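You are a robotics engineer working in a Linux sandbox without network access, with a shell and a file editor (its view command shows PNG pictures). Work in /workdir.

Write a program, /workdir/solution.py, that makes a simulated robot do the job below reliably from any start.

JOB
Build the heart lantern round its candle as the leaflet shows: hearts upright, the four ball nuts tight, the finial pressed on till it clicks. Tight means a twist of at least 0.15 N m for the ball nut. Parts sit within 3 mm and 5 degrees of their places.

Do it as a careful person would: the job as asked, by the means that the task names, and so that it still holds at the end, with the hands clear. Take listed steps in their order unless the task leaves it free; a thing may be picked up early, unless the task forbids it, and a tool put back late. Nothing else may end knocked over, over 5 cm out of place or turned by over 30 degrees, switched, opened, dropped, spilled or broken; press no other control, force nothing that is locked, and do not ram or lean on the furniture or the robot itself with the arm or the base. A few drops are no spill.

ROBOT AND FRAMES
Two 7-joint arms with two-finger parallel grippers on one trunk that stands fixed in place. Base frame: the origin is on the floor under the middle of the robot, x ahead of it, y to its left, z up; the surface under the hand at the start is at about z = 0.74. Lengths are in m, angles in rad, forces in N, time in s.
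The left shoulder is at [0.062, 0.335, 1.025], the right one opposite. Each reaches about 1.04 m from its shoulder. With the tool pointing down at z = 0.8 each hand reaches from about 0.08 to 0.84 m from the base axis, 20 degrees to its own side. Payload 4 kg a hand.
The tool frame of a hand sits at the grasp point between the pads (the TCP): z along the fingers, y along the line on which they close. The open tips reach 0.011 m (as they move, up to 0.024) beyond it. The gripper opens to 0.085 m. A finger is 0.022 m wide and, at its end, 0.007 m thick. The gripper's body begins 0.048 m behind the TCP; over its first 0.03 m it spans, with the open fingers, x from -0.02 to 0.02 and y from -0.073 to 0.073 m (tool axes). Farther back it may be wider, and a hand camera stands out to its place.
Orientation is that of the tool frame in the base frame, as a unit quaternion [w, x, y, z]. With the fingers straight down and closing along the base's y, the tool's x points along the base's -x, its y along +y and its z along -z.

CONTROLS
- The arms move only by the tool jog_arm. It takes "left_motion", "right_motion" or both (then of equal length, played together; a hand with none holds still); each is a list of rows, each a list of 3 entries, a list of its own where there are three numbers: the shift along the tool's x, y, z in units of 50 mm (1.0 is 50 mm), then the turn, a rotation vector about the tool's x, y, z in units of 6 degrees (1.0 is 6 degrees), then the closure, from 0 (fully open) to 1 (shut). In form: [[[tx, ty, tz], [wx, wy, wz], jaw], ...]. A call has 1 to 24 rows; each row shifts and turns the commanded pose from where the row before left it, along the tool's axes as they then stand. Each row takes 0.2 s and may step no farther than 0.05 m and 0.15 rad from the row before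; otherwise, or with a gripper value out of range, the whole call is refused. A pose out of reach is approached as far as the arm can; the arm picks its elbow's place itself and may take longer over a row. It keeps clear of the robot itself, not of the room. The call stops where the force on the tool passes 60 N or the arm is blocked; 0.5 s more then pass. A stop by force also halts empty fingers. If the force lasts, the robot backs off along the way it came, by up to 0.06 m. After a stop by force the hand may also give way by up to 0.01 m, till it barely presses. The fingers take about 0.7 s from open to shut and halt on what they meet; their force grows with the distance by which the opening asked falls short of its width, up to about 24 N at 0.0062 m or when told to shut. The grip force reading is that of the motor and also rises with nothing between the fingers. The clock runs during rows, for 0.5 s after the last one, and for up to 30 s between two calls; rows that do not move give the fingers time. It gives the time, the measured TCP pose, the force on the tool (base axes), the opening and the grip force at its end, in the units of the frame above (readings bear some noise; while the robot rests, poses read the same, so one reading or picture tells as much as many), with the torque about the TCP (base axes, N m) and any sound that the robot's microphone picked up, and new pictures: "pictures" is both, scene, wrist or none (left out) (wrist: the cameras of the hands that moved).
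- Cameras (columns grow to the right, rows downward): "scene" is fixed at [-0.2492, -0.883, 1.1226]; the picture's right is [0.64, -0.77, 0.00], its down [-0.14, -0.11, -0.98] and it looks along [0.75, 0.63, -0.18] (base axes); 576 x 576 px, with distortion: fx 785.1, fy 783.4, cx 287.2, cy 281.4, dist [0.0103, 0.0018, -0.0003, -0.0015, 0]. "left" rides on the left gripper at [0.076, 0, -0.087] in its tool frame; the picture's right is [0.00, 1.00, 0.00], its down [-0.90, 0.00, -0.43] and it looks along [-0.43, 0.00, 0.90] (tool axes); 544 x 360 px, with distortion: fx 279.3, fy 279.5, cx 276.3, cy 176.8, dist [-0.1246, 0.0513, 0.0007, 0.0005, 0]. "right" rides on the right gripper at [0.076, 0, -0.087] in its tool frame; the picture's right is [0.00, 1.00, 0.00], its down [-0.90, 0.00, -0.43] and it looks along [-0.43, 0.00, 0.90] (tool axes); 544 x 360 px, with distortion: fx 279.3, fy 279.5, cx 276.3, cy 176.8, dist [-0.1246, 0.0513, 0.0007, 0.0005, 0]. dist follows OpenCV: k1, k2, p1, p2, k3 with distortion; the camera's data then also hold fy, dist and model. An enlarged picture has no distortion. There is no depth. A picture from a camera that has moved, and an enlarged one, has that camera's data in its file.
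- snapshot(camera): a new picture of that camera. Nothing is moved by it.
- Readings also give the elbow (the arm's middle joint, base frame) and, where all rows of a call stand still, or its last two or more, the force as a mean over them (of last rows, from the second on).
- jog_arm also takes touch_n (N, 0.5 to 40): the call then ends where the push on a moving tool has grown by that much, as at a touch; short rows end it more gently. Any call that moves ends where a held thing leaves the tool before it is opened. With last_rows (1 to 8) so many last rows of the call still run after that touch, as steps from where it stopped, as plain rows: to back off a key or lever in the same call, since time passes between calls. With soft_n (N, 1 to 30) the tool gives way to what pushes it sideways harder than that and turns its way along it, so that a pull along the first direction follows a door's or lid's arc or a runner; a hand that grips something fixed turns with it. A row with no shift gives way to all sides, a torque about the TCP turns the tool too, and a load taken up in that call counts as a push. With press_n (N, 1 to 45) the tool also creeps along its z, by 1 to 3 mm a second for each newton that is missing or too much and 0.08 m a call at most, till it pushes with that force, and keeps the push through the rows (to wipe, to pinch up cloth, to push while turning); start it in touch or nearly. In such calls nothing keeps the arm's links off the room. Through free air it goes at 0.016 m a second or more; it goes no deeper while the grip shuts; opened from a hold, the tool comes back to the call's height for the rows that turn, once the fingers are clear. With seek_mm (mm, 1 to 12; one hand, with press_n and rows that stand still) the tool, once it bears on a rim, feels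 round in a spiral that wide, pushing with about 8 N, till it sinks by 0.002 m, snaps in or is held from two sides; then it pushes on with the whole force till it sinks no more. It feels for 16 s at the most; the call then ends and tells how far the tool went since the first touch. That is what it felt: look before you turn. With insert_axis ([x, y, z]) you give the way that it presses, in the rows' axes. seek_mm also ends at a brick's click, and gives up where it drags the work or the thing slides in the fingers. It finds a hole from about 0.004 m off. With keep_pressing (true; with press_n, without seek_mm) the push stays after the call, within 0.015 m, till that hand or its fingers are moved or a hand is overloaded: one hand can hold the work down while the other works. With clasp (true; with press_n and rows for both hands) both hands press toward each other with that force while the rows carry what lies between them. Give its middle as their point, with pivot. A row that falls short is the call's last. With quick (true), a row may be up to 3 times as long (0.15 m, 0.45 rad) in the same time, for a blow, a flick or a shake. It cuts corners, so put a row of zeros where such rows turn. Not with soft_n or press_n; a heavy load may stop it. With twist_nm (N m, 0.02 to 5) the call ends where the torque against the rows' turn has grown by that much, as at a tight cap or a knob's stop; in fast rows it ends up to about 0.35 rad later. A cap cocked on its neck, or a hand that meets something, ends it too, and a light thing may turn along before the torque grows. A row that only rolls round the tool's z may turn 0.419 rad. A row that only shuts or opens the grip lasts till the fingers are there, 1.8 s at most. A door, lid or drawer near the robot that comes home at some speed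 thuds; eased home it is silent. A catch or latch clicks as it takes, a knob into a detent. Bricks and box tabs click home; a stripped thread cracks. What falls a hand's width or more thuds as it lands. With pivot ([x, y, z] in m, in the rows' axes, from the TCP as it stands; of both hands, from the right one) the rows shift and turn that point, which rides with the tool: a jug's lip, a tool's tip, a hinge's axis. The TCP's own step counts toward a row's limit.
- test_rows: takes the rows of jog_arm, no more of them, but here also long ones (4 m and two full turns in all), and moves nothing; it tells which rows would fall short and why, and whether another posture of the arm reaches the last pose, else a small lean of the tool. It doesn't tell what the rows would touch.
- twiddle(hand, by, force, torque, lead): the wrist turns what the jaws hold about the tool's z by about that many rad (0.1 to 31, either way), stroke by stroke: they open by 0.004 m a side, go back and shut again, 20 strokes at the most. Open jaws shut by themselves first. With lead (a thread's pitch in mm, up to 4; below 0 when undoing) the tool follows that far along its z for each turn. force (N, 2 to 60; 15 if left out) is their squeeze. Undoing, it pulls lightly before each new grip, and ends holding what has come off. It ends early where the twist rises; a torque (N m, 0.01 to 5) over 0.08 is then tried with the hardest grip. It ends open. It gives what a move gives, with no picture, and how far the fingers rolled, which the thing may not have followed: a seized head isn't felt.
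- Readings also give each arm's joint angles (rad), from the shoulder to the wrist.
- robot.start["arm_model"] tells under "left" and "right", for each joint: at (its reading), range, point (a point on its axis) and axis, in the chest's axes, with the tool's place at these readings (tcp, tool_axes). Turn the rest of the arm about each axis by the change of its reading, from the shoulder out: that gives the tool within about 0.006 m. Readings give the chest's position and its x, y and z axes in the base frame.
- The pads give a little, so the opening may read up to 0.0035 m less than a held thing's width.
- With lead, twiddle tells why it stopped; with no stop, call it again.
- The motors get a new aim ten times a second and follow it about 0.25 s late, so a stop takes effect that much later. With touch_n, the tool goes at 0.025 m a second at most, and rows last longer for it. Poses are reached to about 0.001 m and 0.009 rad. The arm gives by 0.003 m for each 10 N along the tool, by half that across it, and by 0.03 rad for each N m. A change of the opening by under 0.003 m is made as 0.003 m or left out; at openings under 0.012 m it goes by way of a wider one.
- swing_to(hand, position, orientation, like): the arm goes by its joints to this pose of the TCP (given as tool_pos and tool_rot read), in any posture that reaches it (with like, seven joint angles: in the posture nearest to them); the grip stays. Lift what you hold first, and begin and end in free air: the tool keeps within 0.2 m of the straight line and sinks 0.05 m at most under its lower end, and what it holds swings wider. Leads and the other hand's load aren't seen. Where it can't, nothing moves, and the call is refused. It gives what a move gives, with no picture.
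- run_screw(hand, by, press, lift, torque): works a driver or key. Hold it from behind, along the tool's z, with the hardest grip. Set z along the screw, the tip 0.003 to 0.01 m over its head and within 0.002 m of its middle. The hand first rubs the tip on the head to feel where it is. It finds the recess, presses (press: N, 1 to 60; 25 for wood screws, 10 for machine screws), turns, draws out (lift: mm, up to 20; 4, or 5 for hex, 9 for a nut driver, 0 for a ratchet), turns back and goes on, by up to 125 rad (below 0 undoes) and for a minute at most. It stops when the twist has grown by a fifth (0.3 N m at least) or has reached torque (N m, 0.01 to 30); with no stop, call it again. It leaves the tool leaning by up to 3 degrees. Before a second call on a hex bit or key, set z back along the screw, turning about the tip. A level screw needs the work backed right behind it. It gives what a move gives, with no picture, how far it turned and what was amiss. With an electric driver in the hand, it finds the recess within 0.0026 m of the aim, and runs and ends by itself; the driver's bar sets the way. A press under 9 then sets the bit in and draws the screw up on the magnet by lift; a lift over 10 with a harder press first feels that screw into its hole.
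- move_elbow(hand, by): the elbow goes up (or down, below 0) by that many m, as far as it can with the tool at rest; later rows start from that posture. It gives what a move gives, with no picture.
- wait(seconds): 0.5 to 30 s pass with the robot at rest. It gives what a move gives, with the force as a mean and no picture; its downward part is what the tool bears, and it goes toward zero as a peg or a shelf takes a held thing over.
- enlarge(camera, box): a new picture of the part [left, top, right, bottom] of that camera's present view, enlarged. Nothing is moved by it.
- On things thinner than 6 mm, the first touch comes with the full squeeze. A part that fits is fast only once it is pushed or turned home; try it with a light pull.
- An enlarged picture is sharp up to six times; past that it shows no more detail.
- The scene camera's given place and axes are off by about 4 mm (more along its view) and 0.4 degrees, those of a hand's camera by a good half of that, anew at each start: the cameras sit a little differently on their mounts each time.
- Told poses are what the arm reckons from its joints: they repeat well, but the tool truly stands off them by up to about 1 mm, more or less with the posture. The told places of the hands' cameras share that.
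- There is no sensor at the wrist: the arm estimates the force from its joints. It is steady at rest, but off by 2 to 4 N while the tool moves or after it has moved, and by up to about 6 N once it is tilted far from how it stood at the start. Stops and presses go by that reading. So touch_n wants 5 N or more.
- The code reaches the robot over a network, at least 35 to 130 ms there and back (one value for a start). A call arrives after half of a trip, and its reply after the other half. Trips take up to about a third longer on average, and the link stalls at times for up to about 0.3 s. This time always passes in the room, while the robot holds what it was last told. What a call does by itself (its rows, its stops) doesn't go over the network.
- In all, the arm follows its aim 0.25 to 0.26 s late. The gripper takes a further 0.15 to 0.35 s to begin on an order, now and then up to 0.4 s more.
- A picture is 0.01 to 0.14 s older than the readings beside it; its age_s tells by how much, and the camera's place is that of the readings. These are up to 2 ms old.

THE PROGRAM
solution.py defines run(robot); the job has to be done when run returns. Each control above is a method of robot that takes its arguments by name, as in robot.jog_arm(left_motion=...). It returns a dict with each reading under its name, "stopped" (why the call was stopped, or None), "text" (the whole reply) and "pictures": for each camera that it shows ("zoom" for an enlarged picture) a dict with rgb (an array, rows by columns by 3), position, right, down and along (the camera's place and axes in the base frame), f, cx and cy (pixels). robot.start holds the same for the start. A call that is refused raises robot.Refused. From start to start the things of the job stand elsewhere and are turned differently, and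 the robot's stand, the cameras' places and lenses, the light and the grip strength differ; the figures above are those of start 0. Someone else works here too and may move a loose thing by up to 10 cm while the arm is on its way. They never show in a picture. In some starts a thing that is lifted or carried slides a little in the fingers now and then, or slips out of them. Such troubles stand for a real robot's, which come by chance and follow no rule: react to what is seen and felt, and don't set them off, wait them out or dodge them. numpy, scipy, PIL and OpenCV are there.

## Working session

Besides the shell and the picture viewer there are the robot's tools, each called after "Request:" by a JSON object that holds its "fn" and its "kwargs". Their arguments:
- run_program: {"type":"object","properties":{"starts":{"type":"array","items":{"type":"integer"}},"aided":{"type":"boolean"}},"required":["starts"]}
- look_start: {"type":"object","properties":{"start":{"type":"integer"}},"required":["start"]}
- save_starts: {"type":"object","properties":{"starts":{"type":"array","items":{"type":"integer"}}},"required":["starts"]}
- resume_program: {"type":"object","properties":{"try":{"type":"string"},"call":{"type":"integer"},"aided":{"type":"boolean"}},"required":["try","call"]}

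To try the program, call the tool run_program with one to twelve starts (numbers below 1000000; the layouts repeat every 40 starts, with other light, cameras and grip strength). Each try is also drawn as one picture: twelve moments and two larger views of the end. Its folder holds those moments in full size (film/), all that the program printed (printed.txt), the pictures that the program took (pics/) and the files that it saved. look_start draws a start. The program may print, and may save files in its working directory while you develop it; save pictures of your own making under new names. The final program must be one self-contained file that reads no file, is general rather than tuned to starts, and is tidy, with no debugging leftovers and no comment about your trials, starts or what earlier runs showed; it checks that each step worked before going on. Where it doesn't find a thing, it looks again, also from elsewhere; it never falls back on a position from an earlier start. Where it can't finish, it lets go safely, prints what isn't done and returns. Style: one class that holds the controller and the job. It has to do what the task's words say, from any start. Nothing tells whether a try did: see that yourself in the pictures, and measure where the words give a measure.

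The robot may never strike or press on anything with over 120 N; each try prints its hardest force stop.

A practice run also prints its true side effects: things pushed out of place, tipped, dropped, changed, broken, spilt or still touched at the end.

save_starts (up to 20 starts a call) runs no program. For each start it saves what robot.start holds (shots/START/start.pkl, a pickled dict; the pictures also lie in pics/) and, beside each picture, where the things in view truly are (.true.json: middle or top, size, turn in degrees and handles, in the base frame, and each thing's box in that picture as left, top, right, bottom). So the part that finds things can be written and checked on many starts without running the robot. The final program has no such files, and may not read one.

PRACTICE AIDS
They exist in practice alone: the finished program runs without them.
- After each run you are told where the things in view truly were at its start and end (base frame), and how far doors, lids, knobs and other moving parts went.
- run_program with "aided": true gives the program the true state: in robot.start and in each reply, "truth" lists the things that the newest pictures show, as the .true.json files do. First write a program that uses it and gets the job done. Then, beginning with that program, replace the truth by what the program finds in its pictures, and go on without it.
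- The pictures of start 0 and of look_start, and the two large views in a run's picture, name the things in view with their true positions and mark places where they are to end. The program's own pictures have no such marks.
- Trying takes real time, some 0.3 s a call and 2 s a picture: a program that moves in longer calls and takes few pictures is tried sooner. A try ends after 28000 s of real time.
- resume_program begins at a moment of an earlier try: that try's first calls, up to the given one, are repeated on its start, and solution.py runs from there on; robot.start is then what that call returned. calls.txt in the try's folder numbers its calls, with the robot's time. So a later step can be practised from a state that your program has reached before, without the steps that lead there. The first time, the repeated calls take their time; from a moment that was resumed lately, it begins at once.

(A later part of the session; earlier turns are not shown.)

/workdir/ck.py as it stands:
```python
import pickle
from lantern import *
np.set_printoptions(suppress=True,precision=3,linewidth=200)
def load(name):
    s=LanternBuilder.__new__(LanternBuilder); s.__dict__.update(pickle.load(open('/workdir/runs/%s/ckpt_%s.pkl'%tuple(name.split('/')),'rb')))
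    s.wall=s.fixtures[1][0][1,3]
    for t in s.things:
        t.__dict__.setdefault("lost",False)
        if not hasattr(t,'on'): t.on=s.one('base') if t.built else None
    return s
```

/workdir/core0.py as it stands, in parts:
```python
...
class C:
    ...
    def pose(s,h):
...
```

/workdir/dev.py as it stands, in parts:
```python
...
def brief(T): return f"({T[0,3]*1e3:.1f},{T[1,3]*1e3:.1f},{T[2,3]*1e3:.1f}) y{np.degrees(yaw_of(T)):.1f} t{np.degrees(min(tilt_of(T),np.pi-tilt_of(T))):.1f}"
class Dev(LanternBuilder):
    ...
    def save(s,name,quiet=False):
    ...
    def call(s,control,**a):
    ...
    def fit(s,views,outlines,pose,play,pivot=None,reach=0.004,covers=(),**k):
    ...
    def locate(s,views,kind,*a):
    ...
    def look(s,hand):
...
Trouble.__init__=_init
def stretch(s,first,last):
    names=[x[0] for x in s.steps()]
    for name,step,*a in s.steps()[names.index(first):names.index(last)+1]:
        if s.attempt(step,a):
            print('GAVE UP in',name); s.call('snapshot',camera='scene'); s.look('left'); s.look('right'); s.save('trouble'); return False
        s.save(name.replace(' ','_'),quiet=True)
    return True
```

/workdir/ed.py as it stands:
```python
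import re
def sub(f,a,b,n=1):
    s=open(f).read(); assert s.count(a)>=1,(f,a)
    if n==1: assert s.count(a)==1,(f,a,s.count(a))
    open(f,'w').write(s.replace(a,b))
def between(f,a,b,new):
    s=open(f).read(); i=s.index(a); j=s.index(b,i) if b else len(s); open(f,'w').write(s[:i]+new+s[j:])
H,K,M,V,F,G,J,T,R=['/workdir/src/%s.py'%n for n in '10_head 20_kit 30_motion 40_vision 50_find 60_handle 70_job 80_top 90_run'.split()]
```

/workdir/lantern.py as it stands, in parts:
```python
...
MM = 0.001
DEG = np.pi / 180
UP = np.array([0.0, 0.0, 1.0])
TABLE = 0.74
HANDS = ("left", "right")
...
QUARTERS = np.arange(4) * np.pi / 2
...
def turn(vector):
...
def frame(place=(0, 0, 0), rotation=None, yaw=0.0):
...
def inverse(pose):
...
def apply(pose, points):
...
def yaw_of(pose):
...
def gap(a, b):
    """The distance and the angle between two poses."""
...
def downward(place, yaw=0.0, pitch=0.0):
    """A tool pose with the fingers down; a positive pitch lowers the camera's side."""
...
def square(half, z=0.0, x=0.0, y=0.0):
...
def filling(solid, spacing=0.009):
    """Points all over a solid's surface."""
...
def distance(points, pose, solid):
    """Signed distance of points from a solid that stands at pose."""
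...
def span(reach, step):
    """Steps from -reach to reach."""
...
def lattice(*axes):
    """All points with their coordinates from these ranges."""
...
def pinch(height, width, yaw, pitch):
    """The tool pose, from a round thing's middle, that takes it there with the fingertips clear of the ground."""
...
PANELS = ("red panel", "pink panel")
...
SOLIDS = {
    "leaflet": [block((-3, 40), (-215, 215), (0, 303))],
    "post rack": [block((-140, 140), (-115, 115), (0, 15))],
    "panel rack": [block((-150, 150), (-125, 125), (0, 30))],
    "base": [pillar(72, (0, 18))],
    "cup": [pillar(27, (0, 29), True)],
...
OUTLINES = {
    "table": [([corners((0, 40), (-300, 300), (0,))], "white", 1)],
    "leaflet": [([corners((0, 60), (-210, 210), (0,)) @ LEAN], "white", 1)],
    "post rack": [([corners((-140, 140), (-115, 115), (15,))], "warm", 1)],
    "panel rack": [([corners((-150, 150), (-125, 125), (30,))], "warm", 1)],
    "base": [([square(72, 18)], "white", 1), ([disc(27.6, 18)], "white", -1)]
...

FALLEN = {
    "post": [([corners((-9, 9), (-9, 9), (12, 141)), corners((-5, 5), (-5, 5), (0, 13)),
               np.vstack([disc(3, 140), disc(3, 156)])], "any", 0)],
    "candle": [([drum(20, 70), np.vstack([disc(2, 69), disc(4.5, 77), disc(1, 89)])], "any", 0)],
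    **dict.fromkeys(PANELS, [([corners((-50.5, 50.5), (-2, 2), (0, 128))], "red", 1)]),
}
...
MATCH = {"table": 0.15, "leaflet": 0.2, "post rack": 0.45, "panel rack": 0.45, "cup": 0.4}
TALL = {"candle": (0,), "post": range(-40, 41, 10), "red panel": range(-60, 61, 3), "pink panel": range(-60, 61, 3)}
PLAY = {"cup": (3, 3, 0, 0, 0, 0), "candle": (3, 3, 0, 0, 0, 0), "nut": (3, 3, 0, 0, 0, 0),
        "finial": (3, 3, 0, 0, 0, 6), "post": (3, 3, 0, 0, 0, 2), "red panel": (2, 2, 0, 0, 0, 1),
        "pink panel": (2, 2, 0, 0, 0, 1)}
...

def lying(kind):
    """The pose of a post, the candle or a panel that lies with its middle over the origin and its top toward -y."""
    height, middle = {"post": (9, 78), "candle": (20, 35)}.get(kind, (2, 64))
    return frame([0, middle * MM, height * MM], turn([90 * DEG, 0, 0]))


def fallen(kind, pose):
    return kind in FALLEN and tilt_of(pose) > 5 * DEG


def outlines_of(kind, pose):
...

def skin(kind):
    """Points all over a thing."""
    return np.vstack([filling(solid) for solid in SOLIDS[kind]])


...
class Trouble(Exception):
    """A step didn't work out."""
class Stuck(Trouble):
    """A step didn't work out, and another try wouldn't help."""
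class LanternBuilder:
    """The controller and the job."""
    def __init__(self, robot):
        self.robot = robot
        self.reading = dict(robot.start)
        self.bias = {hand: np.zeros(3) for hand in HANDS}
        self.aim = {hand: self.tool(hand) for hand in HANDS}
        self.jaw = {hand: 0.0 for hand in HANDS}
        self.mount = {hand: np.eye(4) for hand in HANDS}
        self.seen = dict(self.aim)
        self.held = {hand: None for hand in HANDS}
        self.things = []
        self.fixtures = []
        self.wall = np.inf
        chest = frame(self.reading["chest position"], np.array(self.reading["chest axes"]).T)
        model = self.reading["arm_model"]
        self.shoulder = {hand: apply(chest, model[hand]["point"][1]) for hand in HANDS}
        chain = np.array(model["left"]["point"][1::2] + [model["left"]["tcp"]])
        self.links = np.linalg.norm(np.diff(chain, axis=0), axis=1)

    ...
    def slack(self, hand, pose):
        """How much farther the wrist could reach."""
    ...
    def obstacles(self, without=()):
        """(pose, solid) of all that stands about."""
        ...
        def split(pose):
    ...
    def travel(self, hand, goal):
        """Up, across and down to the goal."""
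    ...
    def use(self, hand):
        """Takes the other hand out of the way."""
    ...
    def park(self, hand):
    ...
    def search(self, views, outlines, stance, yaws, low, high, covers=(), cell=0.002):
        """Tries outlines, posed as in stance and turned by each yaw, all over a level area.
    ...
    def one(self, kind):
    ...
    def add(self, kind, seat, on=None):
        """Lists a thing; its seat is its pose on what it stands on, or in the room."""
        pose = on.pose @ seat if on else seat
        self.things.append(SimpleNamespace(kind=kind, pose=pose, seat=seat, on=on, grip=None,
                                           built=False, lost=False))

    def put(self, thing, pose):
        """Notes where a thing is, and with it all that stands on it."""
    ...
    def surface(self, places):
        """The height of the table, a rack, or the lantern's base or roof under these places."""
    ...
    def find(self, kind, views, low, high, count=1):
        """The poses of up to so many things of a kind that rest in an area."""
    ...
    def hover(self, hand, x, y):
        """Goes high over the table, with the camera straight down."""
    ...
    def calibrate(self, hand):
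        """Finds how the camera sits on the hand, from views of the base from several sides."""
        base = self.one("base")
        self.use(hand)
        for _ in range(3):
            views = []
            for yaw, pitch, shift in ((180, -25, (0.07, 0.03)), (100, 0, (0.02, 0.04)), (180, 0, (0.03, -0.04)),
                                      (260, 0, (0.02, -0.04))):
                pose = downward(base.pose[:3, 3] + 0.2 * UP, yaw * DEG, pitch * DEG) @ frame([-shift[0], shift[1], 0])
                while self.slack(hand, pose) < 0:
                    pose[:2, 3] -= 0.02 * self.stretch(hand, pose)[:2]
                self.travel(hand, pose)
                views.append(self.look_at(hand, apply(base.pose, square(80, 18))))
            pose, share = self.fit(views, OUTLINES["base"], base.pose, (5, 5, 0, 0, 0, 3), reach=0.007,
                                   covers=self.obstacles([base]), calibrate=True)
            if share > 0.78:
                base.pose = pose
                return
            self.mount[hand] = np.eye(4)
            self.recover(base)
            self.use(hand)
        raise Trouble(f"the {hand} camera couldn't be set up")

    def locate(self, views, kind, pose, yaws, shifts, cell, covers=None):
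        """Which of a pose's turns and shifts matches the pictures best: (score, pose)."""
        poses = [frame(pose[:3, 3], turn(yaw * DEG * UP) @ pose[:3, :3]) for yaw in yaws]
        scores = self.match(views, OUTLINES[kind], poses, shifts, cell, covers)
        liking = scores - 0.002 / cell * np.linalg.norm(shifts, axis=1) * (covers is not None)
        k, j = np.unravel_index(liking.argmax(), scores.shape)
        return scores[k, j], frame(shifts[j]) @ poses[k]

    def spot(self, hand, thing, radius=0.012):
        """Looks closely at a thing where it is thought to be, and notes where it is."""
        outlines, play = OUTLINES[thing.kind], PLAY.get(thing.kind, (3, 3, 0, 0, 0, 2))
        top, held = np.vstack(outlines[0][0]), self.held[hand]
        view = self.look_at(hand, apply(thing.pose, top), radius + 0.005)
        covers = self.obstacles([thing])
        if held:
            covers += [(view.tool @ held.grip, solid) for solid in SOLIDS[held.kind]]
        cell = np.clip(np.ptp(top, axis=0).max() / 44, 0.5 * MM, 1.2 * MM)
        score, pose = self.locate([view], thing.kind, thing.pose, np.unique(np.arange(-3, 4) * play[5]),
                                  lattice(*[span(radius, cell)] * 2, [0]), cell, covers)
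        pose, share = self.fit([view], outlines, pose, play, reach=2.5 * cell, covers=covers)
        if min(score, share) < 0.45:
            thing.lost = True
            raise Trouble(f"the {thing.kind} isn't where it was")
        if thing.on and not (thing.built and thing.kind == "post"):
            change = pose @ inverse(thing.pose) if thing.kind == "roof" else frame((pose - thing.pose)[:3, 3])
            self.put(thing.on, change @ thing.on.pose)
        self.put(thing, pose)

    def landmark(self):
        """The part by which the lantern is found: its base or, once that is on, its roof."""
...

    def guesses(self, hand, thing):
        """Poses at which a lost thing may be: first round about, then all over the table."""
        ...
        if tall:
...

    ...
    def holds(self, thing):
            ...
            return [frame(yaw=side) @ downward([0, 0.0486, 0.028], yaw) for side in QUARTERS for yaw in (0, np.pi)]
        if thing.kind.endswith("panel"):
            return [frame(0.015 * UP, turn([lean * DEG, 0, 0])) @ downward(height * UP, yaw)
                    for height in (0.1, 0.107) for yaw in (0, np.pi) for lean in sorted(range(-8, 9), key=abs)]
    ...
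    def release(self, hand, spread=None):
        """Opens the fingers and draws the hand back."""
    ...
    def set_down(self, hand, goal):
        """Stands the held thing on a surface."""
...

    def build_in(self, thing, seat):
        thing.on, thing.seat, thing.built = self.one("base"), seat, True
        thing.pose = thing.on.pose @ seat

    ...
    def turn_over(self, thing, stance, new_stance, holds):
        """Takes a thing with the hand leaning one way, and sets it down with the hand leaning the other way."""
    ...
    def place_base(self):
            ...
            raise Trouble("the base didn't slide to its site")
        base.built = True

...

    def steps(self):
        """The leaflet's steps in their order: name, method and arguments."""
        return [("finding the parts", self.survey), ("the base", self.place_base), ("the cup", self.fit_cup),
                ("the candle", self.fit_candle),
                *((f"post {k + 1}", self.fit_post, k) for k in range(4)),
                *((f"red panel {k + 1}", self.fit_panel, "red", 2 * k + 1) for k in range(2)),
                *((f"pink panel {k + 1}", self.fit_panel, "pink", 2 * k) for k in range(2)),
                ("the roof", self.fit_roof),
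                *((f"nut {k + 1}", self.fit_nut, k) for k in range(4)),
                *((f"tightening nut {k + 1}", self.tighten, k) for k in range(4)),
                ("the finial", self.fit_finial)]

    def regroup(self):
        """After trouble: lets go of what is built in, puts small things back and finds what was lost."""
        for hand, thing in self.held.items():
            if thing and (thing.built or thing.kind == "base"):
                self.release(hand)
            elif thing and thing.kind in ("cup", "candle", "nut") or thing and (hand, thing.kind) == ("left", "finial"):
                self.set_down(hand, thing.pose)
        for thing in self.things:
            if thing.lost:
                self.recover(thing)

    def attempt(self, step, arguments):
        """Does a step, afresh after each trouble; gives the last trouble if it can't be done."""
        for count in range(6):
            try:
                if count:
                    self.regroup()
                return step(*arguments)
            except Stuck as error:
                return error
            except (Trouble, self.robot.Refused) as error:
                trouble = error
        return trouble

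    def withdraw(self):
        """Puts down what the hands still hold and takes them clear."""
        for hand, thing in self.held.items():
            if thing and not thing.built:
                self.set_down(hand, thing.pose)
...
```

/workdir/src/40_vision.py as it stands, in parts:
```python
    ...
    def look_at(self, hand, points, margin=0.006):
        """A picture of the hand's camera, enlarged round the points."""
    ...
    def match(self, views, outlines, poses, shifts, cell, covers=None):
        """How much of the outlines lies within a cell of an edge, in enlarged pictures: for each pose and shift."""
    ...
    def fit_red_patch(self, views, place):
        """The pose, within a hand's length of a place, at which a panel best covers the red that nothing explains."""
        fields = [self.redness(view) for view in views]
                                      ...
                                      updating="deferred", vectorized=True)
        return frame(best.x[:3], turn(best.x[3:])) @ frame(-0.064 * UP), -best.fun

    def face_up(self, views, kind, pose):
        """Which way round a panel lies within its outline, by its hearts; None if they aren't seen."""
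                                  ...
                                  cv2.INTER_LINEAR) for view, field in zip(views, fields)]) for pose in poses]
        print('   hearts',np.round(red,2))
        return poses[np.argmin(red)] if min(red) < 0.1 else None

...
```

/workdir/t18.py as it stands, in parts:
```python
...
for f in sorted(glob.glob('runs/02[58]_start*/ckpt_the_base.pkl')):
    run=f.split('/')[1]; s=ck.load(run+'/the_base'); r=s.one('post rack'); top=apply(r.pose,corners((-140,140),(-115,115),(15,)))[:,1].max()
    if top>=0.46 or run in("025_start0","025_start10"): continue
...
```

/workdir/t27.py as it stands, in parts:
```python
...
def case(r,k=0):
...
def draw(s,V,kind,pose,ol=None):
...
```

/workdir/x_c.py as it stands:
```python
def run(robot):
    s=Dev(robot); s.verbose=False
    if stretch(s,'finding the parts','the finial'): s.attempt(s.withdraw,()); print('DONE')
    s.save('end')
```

```bash
cd /workdir && cat > t28.py <<'E'
from t27 import *
out=[]
for r in '028_start8 032_start83'.split():
    s,t,V=case(r); place=t.pose[:2,3]; print(r,brief(t.pose))
    places=lattice(*[span(0.18,0.003)]*2,[0])+[*place,0]; places[:,2]=s.surface(places)
    res=[]
    for slope in (0,8,-8,16,-16,30):
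        t0=time.time()
        st=frame([0,0,0.009+0.07*abs(np.sin(slope*DEG))],turn([(90-slope)*DEG,0,0]))@frame(-0.078*UP)
        poses=[frame([*place,TABLE],yaw=y*DEG)@st for y in range(0,360,4)]
        sh=places-[*place,TABLE]
        sc=s.match(V,FALLEN['post'],poses,sh,0.003)
        k,j=np.unravel_index(sc.argmax(),sc.shape); P=frame(sh[j])@poses[k]
        far=np.linalg.norm(sh-sh[j],axis=1)>.03
        print(slope,round(sc[k,j],2),'next',round(sc[:,far].max(),2),brief(P@frame(.078*UP)),round(time.time()-t0,1)); res.append((sc[k,j],P))
    P=max(res,key=lambda x:x[0])[1]
    out.append(draw(s,V,'post',P))
cv2.imwrite('v/a.png',np.vstack(out))
E
python3 t28.py
```

```text
028_start8 (597,84,870) y90 t0
0 0.91 next 0.6 (639,21,749) y20 t90 2.3
8 0.81 next 0.59 (639,21,759) y-160 t82 2.4
-8 0.83 next 0.61 (639,21,759) y20 t82 2.2
16 0.76 next 0.58 (636,21,768) y-156 t74 2.4
-16 0.79 next 0.6 (639,18,768) y24 t74 2.1
30 0.66 next 0.58 (636,15,784) y-156 t60 2.3
032_start83 (657,240,890) y96 t0
0 0.88 next 0.58 (690,153,749) y-4 t90 2.2
8 0.78 next 0.54 (687,156,759) y176 t82 2.4
-8 0.85 next 0.56 (687,153,759) y-4 t82 2.2
16 0.73 next 0.52 (687,156,768) y-8 t74 2.5
-16 0.79 next 0.54 (687,153,768) y-4 t74 2.1
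30 0.64 next 0.58 (684,150,784) y180 t60 2.3
```

View /workdir/v/a.png

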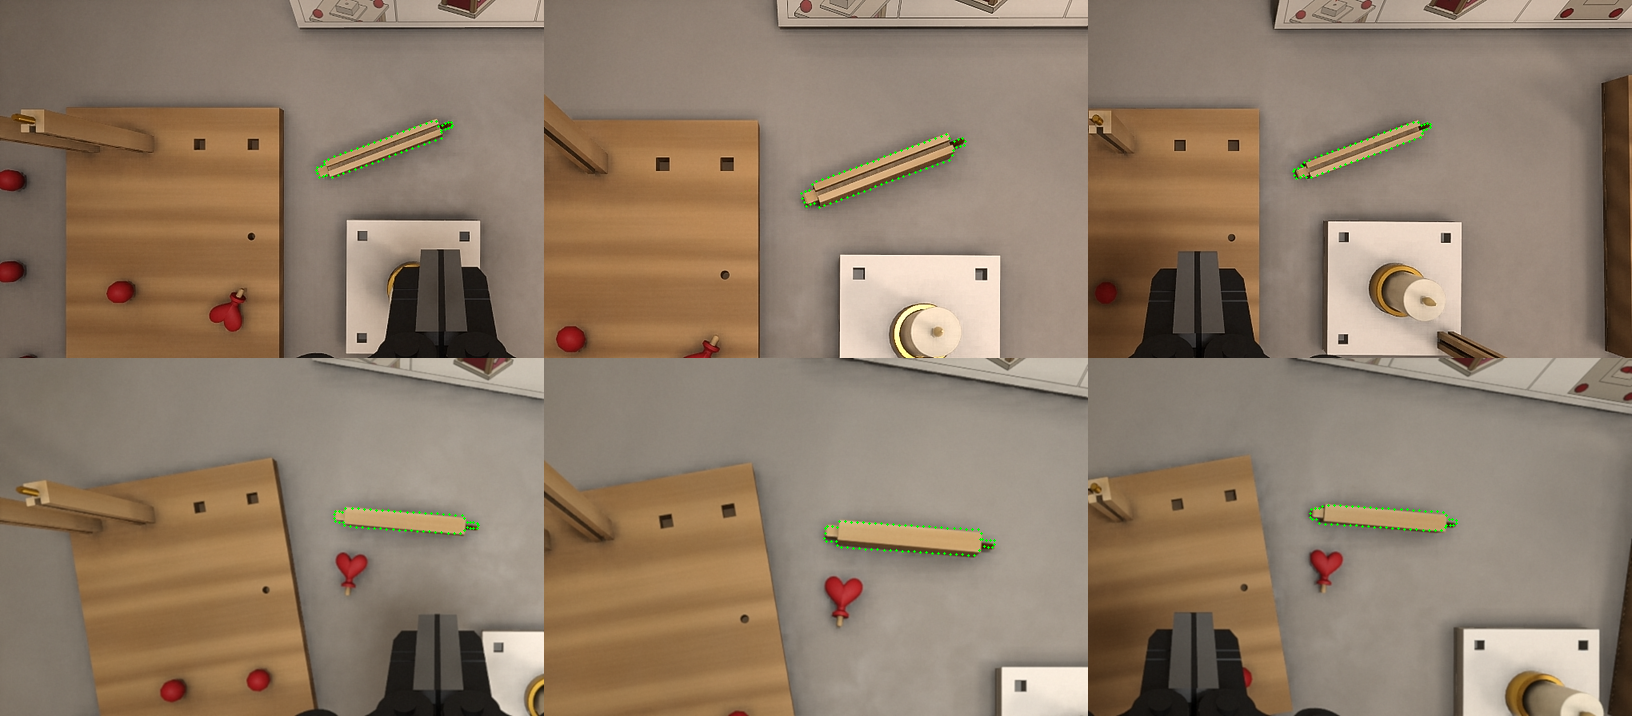

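```bash
cd /workdir
cat > t29.py <<'E'
import ck,glob,re
from lantern import *
seen={}
for f in sorted(glob.glob('runs/0[23]*/ckpt_the_base.pkl')):
    k=int(re.search(r'start(\d+)',f).group(1))%40; seen[k]=f.split('/')[1]
im=np.full((4*330,5*420,3),255,np.uint8)
for k in sorted(seen):
    s=ck.load(seen[k]+'/the_base'); b=s.one('base'); R=s.one('panel rack'); L=s.one('post rack')
    rim=apply(b.pose,filling(SOLIDS['base'][0]))
    dR,dL=(distance(rim,r.pose,SOLIDS[r.kind][0]).min() for r in (R,L))
    print(k,'front %.3f site %.2f %.2f laneR %.0f laneL %.0f yawR %.0f yawL %.0f'%(s.front,*b.pose[:2,3],dR*1e3,dL*1e3,np.degrees(yaw_of(R.pose)),np.degrees(yaw_of(L.pose))), 'slack R %.3f L %.3f'%(s.slack('right',downward(apply(b.pose,[.055,.055,.29]))),s.slack('left',downward(apply(b.pose,[.055,-.055,.29])))))
    o=np.array([k%5*420+210,k//5*330+420])
    px=lambda p:np.int32(o-np.asarray(p)[...,[1,0]]*350)
    cv2.line(im,tuple(px([s.front,.6])),tuple(px([s.front,-.6])),(0,0,0)); cv2.putText(im,str(k),tuple(px([.9,.5])),0,.6,(0,0,0))
    for t in s.things:
        P=apply(t.pose,skin(t.kind)); cv2.polylines(im,[cv2.convexHull(px(P))],True,(0,0,255) if t.kind in('nut','finial') else (160,80,0))
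cv2.imwrite('v/a.png',im)
E
python3 t29.py
```

```text
0 front 0.449 site 0.53 0.00 laneR 103 laneL 117 yawR 3 yawL -14 slack R 0.001 L 0.001
1 front 0.347 site 0.49 0.00 laneR 124 laneL 110 yawR -2 yawL -1 slack R 0.026 L 0.025
2 front 0.347 site 0.49 -0.00 laneR 119 laneL 112 yawR 13 yawL -1 slack R 0.028 L 0.024
3 front 0.401 site 0.50 0.00 laneR 26 laneL 181 yawR -8 yawL 9 slack R 0.023 L 0.022
4 front 0.345 site 0.49 -0.01 laneR 175 laneL 73 yawR -4 yawL -0 slack R 0.031 L 0.021
5 front 0.399 site 0.49 0.00 laneR 152 laneL 123 yawR 1 yawL -1 slack R 0.030 L 0.025
6 front 0.349 site 0.49 0.01 laneR 112 laneL 152 yawR 10 yawL -0 slack R 0.025 L 0.034
7 front 0.399 site 0.50 -0.00 laneR 48 laneL 174 yawR -1 yawL 1 slack R 0.020 L 0.021
8 front 0.345 site 0.49 -0.01 laneR 170 laneL 74 yawR 1 yawL -0 slack R 0.032 L 0.022
9 front 0.347 site 0.49 -0.01 laneR 209 laneL 23 yawR -1 yawL -0 slack R 0.031 L 0.020
10 front 0.447 site 0.53 -0.00 laneR 186 laneL 92 yawR -0 yawL -4 slack R -0.001 L -0.003
11 front 0.449 site 0.53 -0.00 laneR 180 laneL 43 yawR 7 yawL 5 slack R -0.002 L -0.003
12 front 0.349 site 0.49 -0.01 laneR 110 laneL 119 yawR 7 yawL 4 slack R 0.032 L 0.023
13 front 0.447 site 0.53 0.00 laneR 190 laneL 63 yawR 6 yawL -0 slack R -0.001 L -0.001
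14 front 0.449 site 0.53 0.00 laneR 59 laneL 162 yawR 11 yawL 0 slack R 0.000 L 0.001
15 front 0.395 site 0.49 -0.00 laneR 132 laneL 99 yawR 6 yawL -4 slack R 0.027 L 0.023
16 front 0.445 site 0.53 0.03 laneR 24 laneL 185 yawR 5 yawL -0 slack R -0.010 L 0.019
17 front 0.397 site 0.49 -0.00 laneR 162 laneL 64 yawR 3 yawL 0 slack R 0.026 L 0.024
18 front 0.349 site 0.50 0.00 laneR 65 laneL 198 yawR -7 yawL 5 slack R 0.020 L 0.021
19 front 0.399 site 0.49 -0.00 laneR 233 laneL 57 yawR 11 yawL -2 slack R 0.027 L 0.025
```

View /workdir/v/a.png

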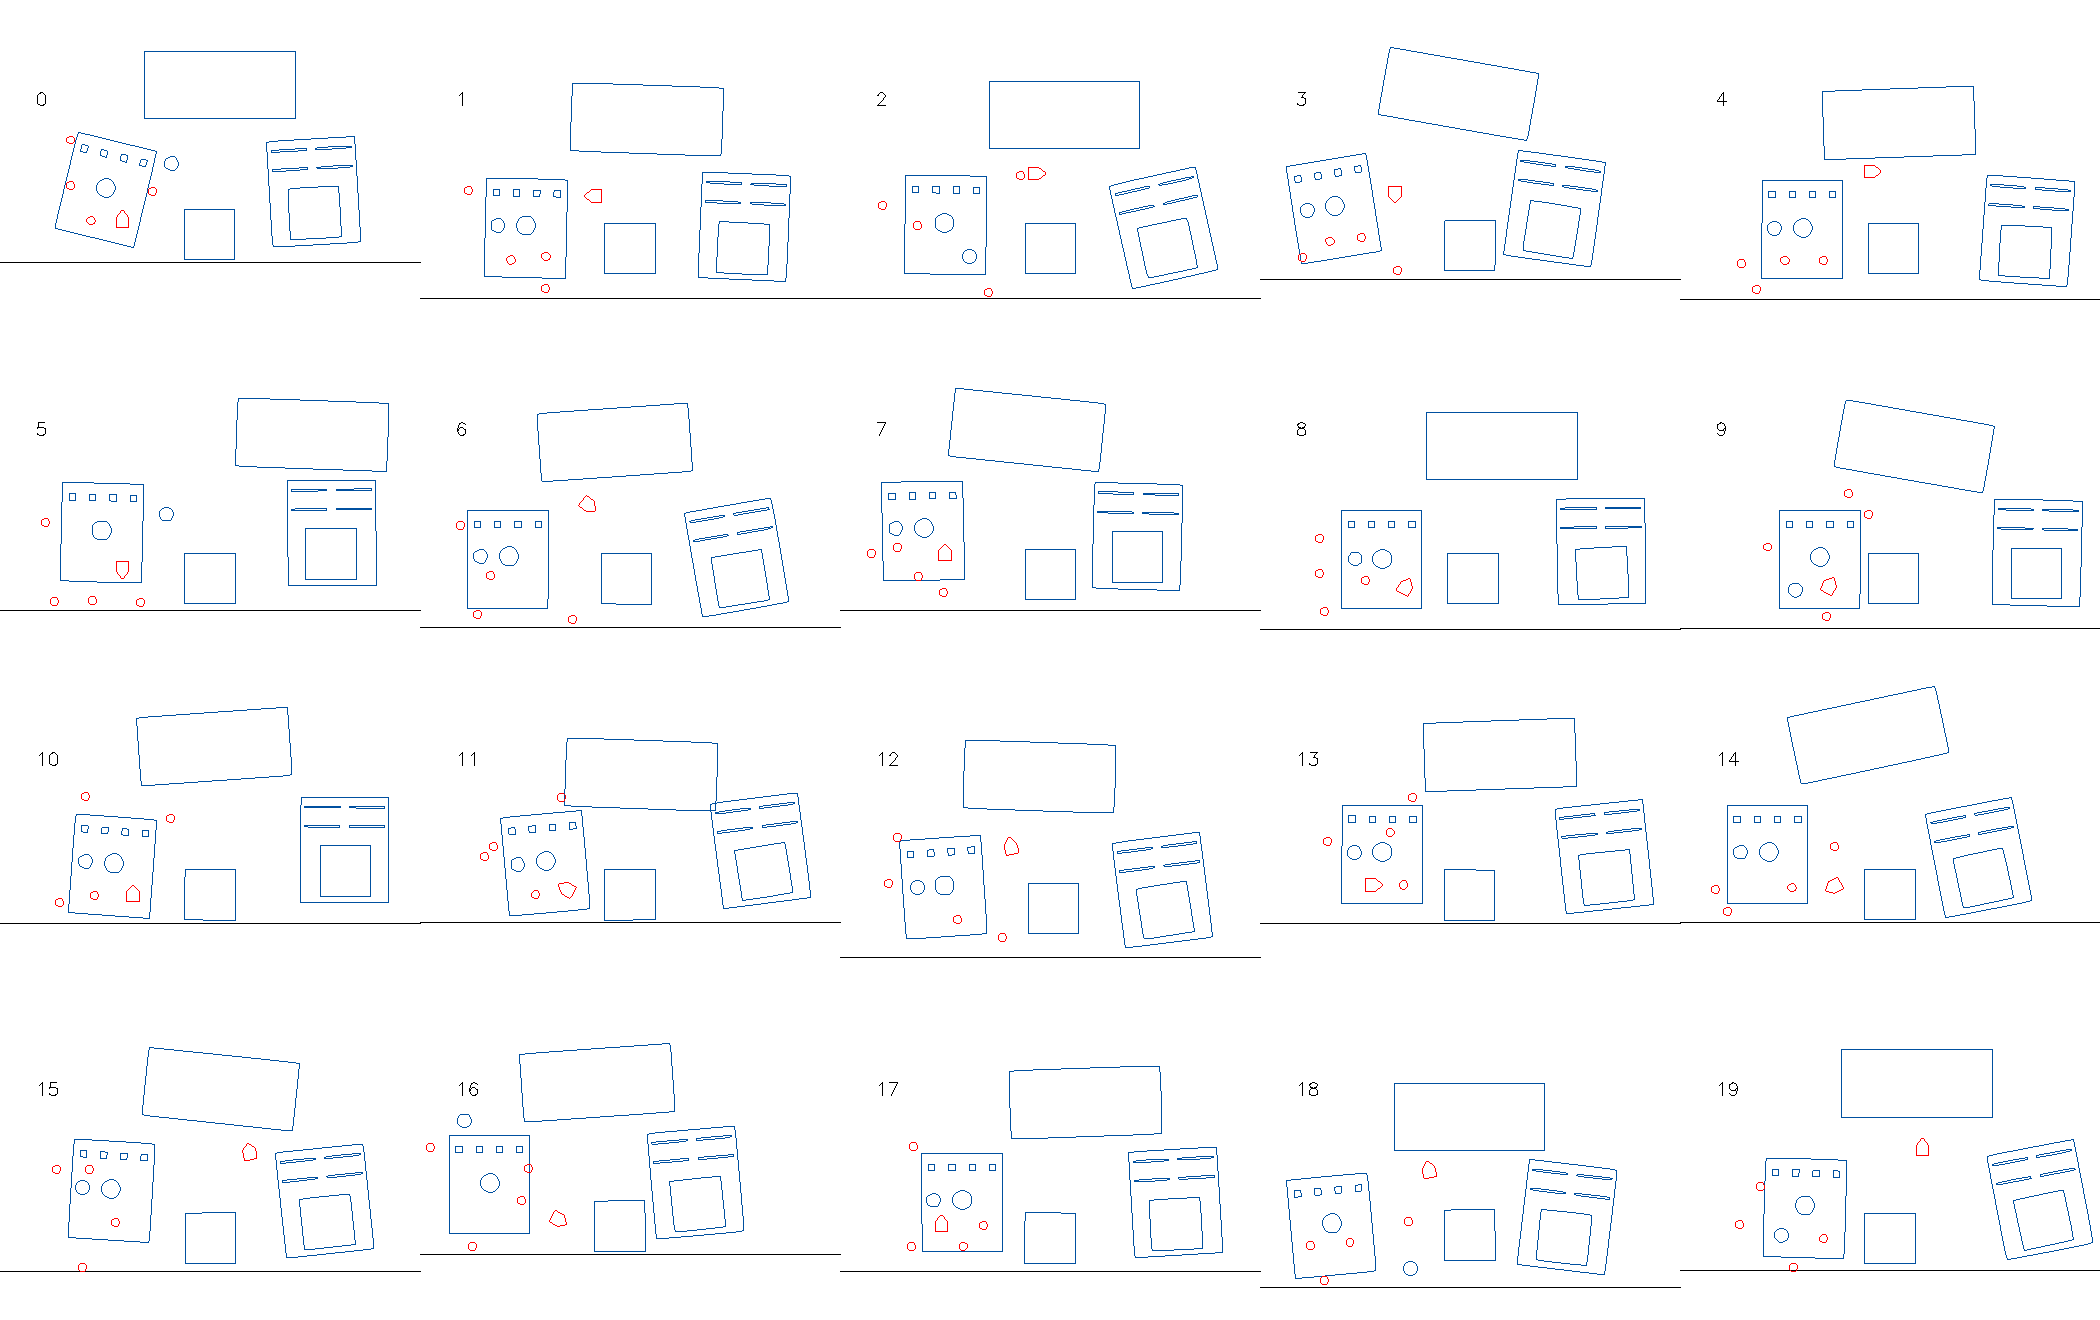

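```bash
cd /workdir && python3 - <<'E'
from ed import *
sub(V,"        print('   hearts',np.round(red,2))\n","")
sub(V,"        return poses[np.argmin(red)] if min(red) < 0.1 else None","        return poses[np.argmin(red)] if min(red) < 0.3 else None")
sub(V,"        return frame(best.x[:3], turn(best.x[3:])) @ frame(-0.064 * UP), -best.fun","        return [frame(best.x[:3], turn(best.x[3:])) @ frame(-0.064 * UP)] if best.fun < -0.5 else []")
sub(V,'"""The pose, within a hand\'s length of a place, at which a panel best covers the red that nothing explains."""','"""The pose, if any, near a place at which a panel covers the red that nothing else explains."""')
between(K,'def lying(kind):','def fallen(','''def middle_of(kind, pose):
    """The frame halfway along the body of a post, the candle or a panel."""
    return pose @ frame(LYING[kind][1] * MM * UP)


def lying(kind, slope=0.0):
    """The pose of a fallen thing with its middle over the origin and its top toward -y."""
    height, middle = np.array(LYING[kind]) * MM
    return frame((height + 0.9 * middle * abs(np.sin(slope))) * UP, turn([np.pi / 2 - slope, 0, 0])) @ frame(-middle * UP)


def across(kind, shift, yaw, lean):
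    """A hold across a post or candle that lies, so far from its middle toward its top."""
    radius, middle = np.array(LYING[kind]) * MM
    return frame((middle + shift) * UP, turn([-np.pi / 2, 0, 0])) @ pinch(radius, 2 * radius, yaw, lean)


''')
sub(K,'FALLEN = {\n','''# Things that may fall over: how high their middle then lies, how far it is from their foot, and their outlines.
LYING = {"post": (9, 76.5), "candle": (20, 35), "red panel": (2, 64), "pink panel": (2, 64)}
FALLEN = {
''')
sub(K,'TALL = {"candle": (0,), "post": range(-40, 41, 10), "red panel": range(-60, 61, 3), "pink panel": range(-60, 61, 3)}',
 'UPRIGHT_YAWS = {"candle": (0,), "post": range(0, 90, 10), **dict.fromkeys(PANELS, range(0, 180, 3))}')
sub(F,"scores = self.match(views, OUTLINES[kind], poses, shifts, cell, covers)","scores = self.match(views, outlines_of(kind, pose), poses, shifts, cell, covers)")
sub(F,"outlines, play = OUTLINES[thing.kind], PLAY.get(thing.kind, (3, 3, 0, 0, 0, 2))","outlines, play = outlines_of(thing.kind, thing.pose), play_of(thing.kind, thing.pose)")
sub(K,'def skin(kind):','''def play_of(kind, pose):
    """How far (mm, degrees) a resting thing may be from where it seems to be."""
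    return np.array(PLAY[kind] if kind in PLAY and not fallen(kind, pose) else (3, 3, 0, 0, 0, 2))


def skin(kind):''')
between(F,'    def guesses(self',None,'''    def free_hand(self, place):
        """The empty hand nearest to a place, with the other one out of its way."""
        hand = min(HANDS, key=lambda hand: abs(self.shoulder[hand][1] - place[1]) + bool(self.held[hand]))
        self.use(hand)
        return hand

    def scan(self, kind, place):
        """Poses round about a place at which a thing of this kind may be."""
        hand, views = self.free_hand(place), []
        for dx, dy in ((-0.05, -0.12), (-0.15, 0), (-0.05, 0.12)):
            self.hover(hand, np.clip(place[0] + dx, 0.42, 0.6), np.clip(place[1] + dy, -0.45, 0.44))
            views.append(self.look_at(hand, apply(frame([*place, TABLE]), square(160, 80 * (kind in LYING)))))
        if kind not in LYING:
            return self.find(kind, views, place - 0.16, place + 0.16)
        places = lattice(*[span(0.18, 0.003)] * 2, [0]) + [*place, 0]
        places[:, 2] = self.surface(places)
        places = np.unique(np.vstack([places, np.minimum(places, [9, 9, TABLE + 0.003])]), axis=0)
        for pose, solid in self.obstacles():
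            places = places[distance(places + 0.05 * UP, pose, solid) > 0.006]
        stances = [(frame(), UPRIGHT_YAWS[kind])]
        if kind not in PANELS:
            stances += [(lying(kind, slope * DEG), range(0, 360, 4)) for slope in (0, -14, 14, -35, 35, 60)]
        matches = [self.locate(views, kind, frame([*place, TABLE]) @ stance, yaws, places - [*place, TABLE], 0.003)
                   for stance, yaws in stances]
        poses = [pose for score, pose in sorted(matches, key=lambda match: -match[0])[:2] if score > 0.5]
        return self.fit_red_patch(views, place) + poses if kind in PANELS else poses

    def confirm(self, kind, pose):
        """Looks closely from three sides at where a thing may be; gives its pose, or None."""
        cloud, views = apply(pose, skin(kind)), []
        x, y, _ = cloud.mean(0)
        hand, covers = self.free_hand((x, y)), self.obstacles()
        for dx, dy in ((-0.04, -0.06), (-0.12, 0), (-0.04, 0.06)):
            self.travel(hand, downward([max(x + dx, 0.35), min(y + dy, 0.46), max(cloud[:, 2].max() + 0.11, 0.96)], np.pi))
            views.append(self.look_at(hand, cloud, 0.012))
        if fallen(kind, pose):
            middle = middle_of(kind, pose)
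            play = {"post": (5, 5, 5, 7, 4, 3), "candle": (5, 5, 5, 7, 4, 0)}.get(kind, (5, 5, 5, 4, 4, 4))
            pose, share = max((self.fit(views, FALLEN[kind], start, play, middle, 0.008, covers) for start in (
                pose, middle @ frame(rotation=turn([0, np.pi, 0])) @ inverse(middle) @ pose)), key=lambda fit: fit[1])
        else:
            pose, play = frame(pose[:3, 3], yaw=yaw_of(pose)) if kind in LYING else pose, play_of(kind, pose)
            yaws = np.add.outer(np.arange(-3, 4) * play[5], (0, 90, 180, 270) if kind == "post" else 0)
            score, pose = self.locate(views, kind, pose, np.unique(yaws),
                                      lattice(*[span(0.007, MM)] * 2, span(0.012, 2 * MM)), MM, covers)
            pose, share = self.fit(views, OUTLINES[kind], pose, play + (0, 0, 3, 0, 0, 0), reach=0.003, covers=covers)
            share = min(score, share)
        twin = any(gap(other.pose, pose)[0] < 0.012 for other in self.things
                   if SOLIDS[other.kind] is SOLIDS[kind] and not other.lost)
        if share < 0.5 or twin:
            return None
        return self.face_up(views, kind, pose) if kind in PANELS else pose

    def hunt(self, thing):
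        """The pose of a lost thing; it is looked for round about, and then all over the table."""
        last = thing.pose[:2, 3]
        places = sorted(lattice(self.front + np.array([0.1, 0.32]), span(0.44, 0.22)),
                        key=lambda place: np.linalg.norm(place - last))
        for place in [last, *places]:
            for guess in self.scan(thing.kind, place):
                if (pose := self.confirm(thing.kind, guess)) is not None:
                    return pose
        raise Stuck(f"the {thing.kind} wasn't found again")

    def recover(self, thing):
        """Finds a thing again. What has come out of the lantern has to be built in anew."""
        whole = thing is self.landmark() or thing.kind == "base"
        if thing.built and not whole:
            self.recover(self.landmark())
        thing.lost = True
        pose = self.confirm(thing.kind, thing.pose) if thing.built else None
        if thing.built and whole:
            self.put(self.one("base"), (self.hunt(thing) if pose is None else pose)
                     @ inverse(thing.pose) @ self.one("base").pose)
        elif pose is None:
            if thing.built:
                self.done.remove(thing.built)
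            thing.on, thing.built = None, None
            self.put(thing, self.hunt(thing))
        thing.lost = False
''')
sub(F,"built=False, lost=False))","built=None, lost=False))")
sub(G,"thing.on, thing.seat, thing.built = self.one(\"base\"), seat, True","thing.on, thing.seat, thing.built = self.one(\"base\"), seat, self.step")
sub(G,"    def build_in(self, thing, seat):\n","    def build_in(self, thing, seat):\n        \"\"\"Notes that a thing is part of the lantern, and by which step.\"\"\"\n")
sub(J,"        base.built = True","        base.built = self.step")
sub(M,"        self.wall = np.inf\n","        self.wall = np.inf\n        self.done = []\n")
sub(G,'''        if thing.kind.endswith("panel"):
            return [frame(0.015''','''        if thing.kind in ("post", "candle") and fallen(thing.kind, thing.pose):
            return [across(thing.kind, shift * LYING[thing.kind][1] * MM, yaw, lean * DEG) for shift in (0, 0.35, -0.35)
                    for yaw in QUARTERS[1::2] for lean in (0, -12, 12, -24, -36)]
        if thing.kind.endswith("panel"):
            return [frame(0.015''')
sub(J,'''        base = self.one("base")
        if self.held[hand] is not thing:
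            thing.seat''','''        base = self.one("base")
        if fallen(thing.kind, thing.pose):
            self.turn_over(thing, lying(thing.kind), frame(), [across(thing.kind, 0.012, -np.pi / 2, -48 * DEG)])
            self.recover(thing)
        if fallen(thing.kind, thing.pose):
            raise Trouble(f"the {thing.kind} fell over again")
        if self.held[hand] is not thing:
            thing.seat''')
between(R,'    def steps(self):','def run(robot):','''    def steps(self):
        """The leaflet's steps that are still to do, in their order: name, method and arguments."""
        steps = [("finding the parts", self.survey), ("the base", self.place_base), ("the cup", self.fit_cup),
                 ("the candle", self.fit_candle),
                 *((f"post {k + 1}", self.fit_post, k) for k in range(4)),
                 *((f"red panel {k + 1}", self.fit_panel, "red", 2 * k + 1) for k in range(2)),
                 *((f"pink panel {k + 1}", self.fit_panel, "pink", 2 * k) for k in range(2)),
                 ("the roof", self.fit_roof),
                 *((f"nut {k + 1}", self.fit_nut, k) for k in range(4)),
                 *((f"tightening nut {k + 1}", self.tighten, k) for k in range(4)),
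                 ("the finial", self.fit_finial)]
        return [step for step in steps if step[0] not in self.done]

    def advance(self):
        self.step, method, *arguments = self.steps()[0]
        method(*arguments)
        self.done.append(self.step)

    def regroup(self):
        """After trouble: lets go of what is built in, puts small things back and finds what was lost."""
        for hand, thing in self.held.items():
            if thing and (thing.built or thing.kind == "base"):
                self.release(hand)
            elif thing and (thing.kind in ("cup", "candle", "nut") or (hand, thing.kind) == ("left", "finial")
                            or thing.kind == "post" and fallen("post", thing.pose)):
                self.set_down(hand, thing.pose)
        for thing in self.things:
            if thing.lost:
                self.recover(thing)

    def attempt(self, action):
        """Does something, afresh after each trouble; gives the last trouble if it can't be done."""
        for count in range(6):
            try:
                if count:
                    self.regroup()
                return action()
            except Stuck as error:
                return error
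            except (Trouble, self.robot.Refused) as error:
                trouble = error
        return trouble

    def withdraw(self):
        """Puts down what the hands still hold and takes them clear."""
        for hand, thing in self.held.items():
            if thing and not thing.built:
                self.set_down(hand, thing.pose)
            elif thing:
                self.release(hand)
        for hand in HANDS:
            self.park(hand)

    def build(self):
        while self.steps():
            if trouble := self.attempt(self.advance):
                print(f"Stopped because {trouble}. Not done: {', '.join(name for name, *_ in self.steps())}.")
                break
        else:
            print("The lantern is built.")
        self.attempt(self.withdraw)


''')
between('dev.py','def stretch(s',None,'''NAMES=[x[0] for x in LanternBuilder.steps(SimpleNamespace(done=[],**dict.fromkeys('survey place_base fit_cup fit_candle fit_post fit_panel fit_roof fit_nut tighten fit_finial'.split())))]
def stretch(s,first,last):
    s.done=NAMES[:NAMES.index(first)]
    while last not in s.done:
        if s.attempt(s.advance):
            print('GAVE UP in',s.step); s.call('snapshot',camera='scene'); s.look('left'); s.look('right'); s.save('trouble'); return False
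        s.save(s.step.replace(' ','_'),quiet=True)
    return True
def layout(robot):
    p=np.r_[robot.start['left_tool_pos'],robot.start['right_tool_pos']]
    return int(np.argmin([np.linalg.norm(p-q) for q in np.load('/workdir/homes.npy')]))
''')
sub('x_c.py','s.attempt(s.withdraw,())','s.attempt(s.withdraw)')
E
python3 - <<'E'
import pickle,numpy as np,glob
H=[]
for k in range(20):
    d=pickle.load(open(f'/workdir/shots/{k}/start.pkl','rb')); H.append(np.r_[d['left_tool_pos'],d['right_tool_pos']])
H=np.array(H); np.save('/workdir/homes.npy',H); print(H.round(3)[:6]); D=np.linalg.norm(H[:,None]-H,axis=2)+np.eye(20); print(D.min())
E
cd /workdir; head -3 runs/032_start80/log.txt runs/032_start81/log.txt; python3 - <<'E'
import pickle,numpy as np
for r in ('032_start80','032_start81','031_start41','031_start43'):
    import os
    print(open(f'/workdir/runs/{r}/calls.txt').read()[:300])
    import json
    print(json.load(open(f'/workdir/runs/{r}/pics/000_right.json'))['position'])
for k in (0,1,3): print(pickle.load(open(f'/workdir/shots/{k}/start.pkl','rb'))['pictures']['right']['position'])
E
```

```text
[[ 0.531  0.377  1.054  0.445 -0.114  1.088]
 [ 0.485  0.245  0.997  0.53  -0.119  1.021]
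 [ 0.54   0.442  0.99   0.531 -0.116  0.982]
 [ 0.532  0.345  1.022  0.373 -0.046  1.089]
 [ 0.478  0.26   1.08   0.496 -0.222  0.988]
 [ 0.435  0.327  1.065  0.454 -0.068  1.015]]
0.0455107679566056
==> runs/032_start80/log.txt <==
  #1 t1 l  (507.8,367.3,1080.3) y180.0 t0.0 F [0.1, 1.0, -0.3] Mz -0.08 w85.3 q1.0,-2.7   
  #2 t3 l move_elbow (508.0,367.3,1080.4) y180.0 t0.0 F [0.2, -0.2, 0.9] Mz -0.06 w85.3 q0.4,-2.9 {'by': 0.2}  
  #3 t9 l  (452.2,383.8,1080.3) y7.0 t0.0 F [1.1, 0.2, 0.8] Mz -0.21 w85.3 q-0.1,0.0   

==> runs/032_start81/log.txt <==
  #1 t1 l  (463.5,284.0,1080.2) y-179.8 t0.2 F [-0.2, 0.0, 0.1] Mz -0.03 w85.2 q-1.2,2.6   
  #2 t3 l move_elbow (463.6,283.9,1080.5) y-179.9 t0.2 F [0.5, -0.3, 0.3] Mz -0.14 w85.2 q-0.3,3.0 {'by': 0.2}  
  #3 t9 l  (450.8,380.5,1079.8) y-7.0 t0.3 F [-0.5, -0.2, 0.9] Mz -0.01 w85.2 q0.2,0.3   
1 1.4 s jog_arm
2 3.3 s move_elbow
3 8.7 s jog_arm
4 9.6 s jog_arm
5 10.8 s jog_arm
6 16.9 s jog_arm
7 18.4 s jog_arm
8 18.5 s snapshot
9 21.2 s jog_arm
10 22.4 s jog_arm
11 22.4 s snapshot
12 25.3 s jog_arm
13 26.6 s jog_arm
14 27.6 s jog_arm
15 29.1 s jog_arm
16 29.2 s snapshot
17 31.0 s jog_arm
1
[0.298, -0.0414, 1.1464]
1 1.0 s jog_arm
2 3.4 s move_elbow
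3 8.8 s jog_arm
4 9.8 s jog_arm
5 10.9 s jog_arm
6 16.3 s jog_arm
7 17.9 s jog_arm
8 17.9 s snapshot
9 19.9 s jog_arm
10 21.1 s jog_arm
11 21.1 s snapshot
12 23.3 s jog_arm
13 24.7 s jog_arm
14 25.7 s jog_arm
15 27.3 s jog_arm
16 27.4 s snapshot
17 29.1 s jog_arm
1
[0.3509, -0.172, 1.1449]
1 1.4 s jog_arm
2 3.3 s move_elbow
3 8.7 s jog_arm
4 9.7 s jog_arm
5 11.0 s jog_arm
6 16.4 s jog_arm
7 18.0 s jog_arm
8 18.2 s snapshot
9 19.2 s jog_arm
10 21.4 s jog_arm
11 21.5 s snapshot
12 23.9 s jog_arm
13 25.3 s jog_arm
14 26.3 s jog_arm
15 27.9 s jog_arm
16 28.1 s snapshot
17 29.1 s jog_arm
1
[0.3736, -0.097, 1.1588]
1 1.2 s jog_arm
2 2.8 s move_elbow
3 8.2 s jog_arm
4 9.1 s jog_arm
5 10.5 s jog_arm
6 15.8 s jog_arm
7 17.4 s jog_arm
8 17.5 s snapshot
9 19.4 s jog_arm
10 20.6 s jog_arm
11 20.7 s snapshot
12 22.9 s jog_arm
13 24.2 s jog_arm
14 25.2 s jog_arm
15 26.8 s jog_arm
16 26.8 s snapshot
17 27.8 s jog_arm
1
[0.3798, -0.0655, 1.1149]
[ 0.3699 -0.1135  1.1752]
[ 0.4542 -0.1189  1.1077]
[ 0.2973 -0.0458  1.176 ]
```

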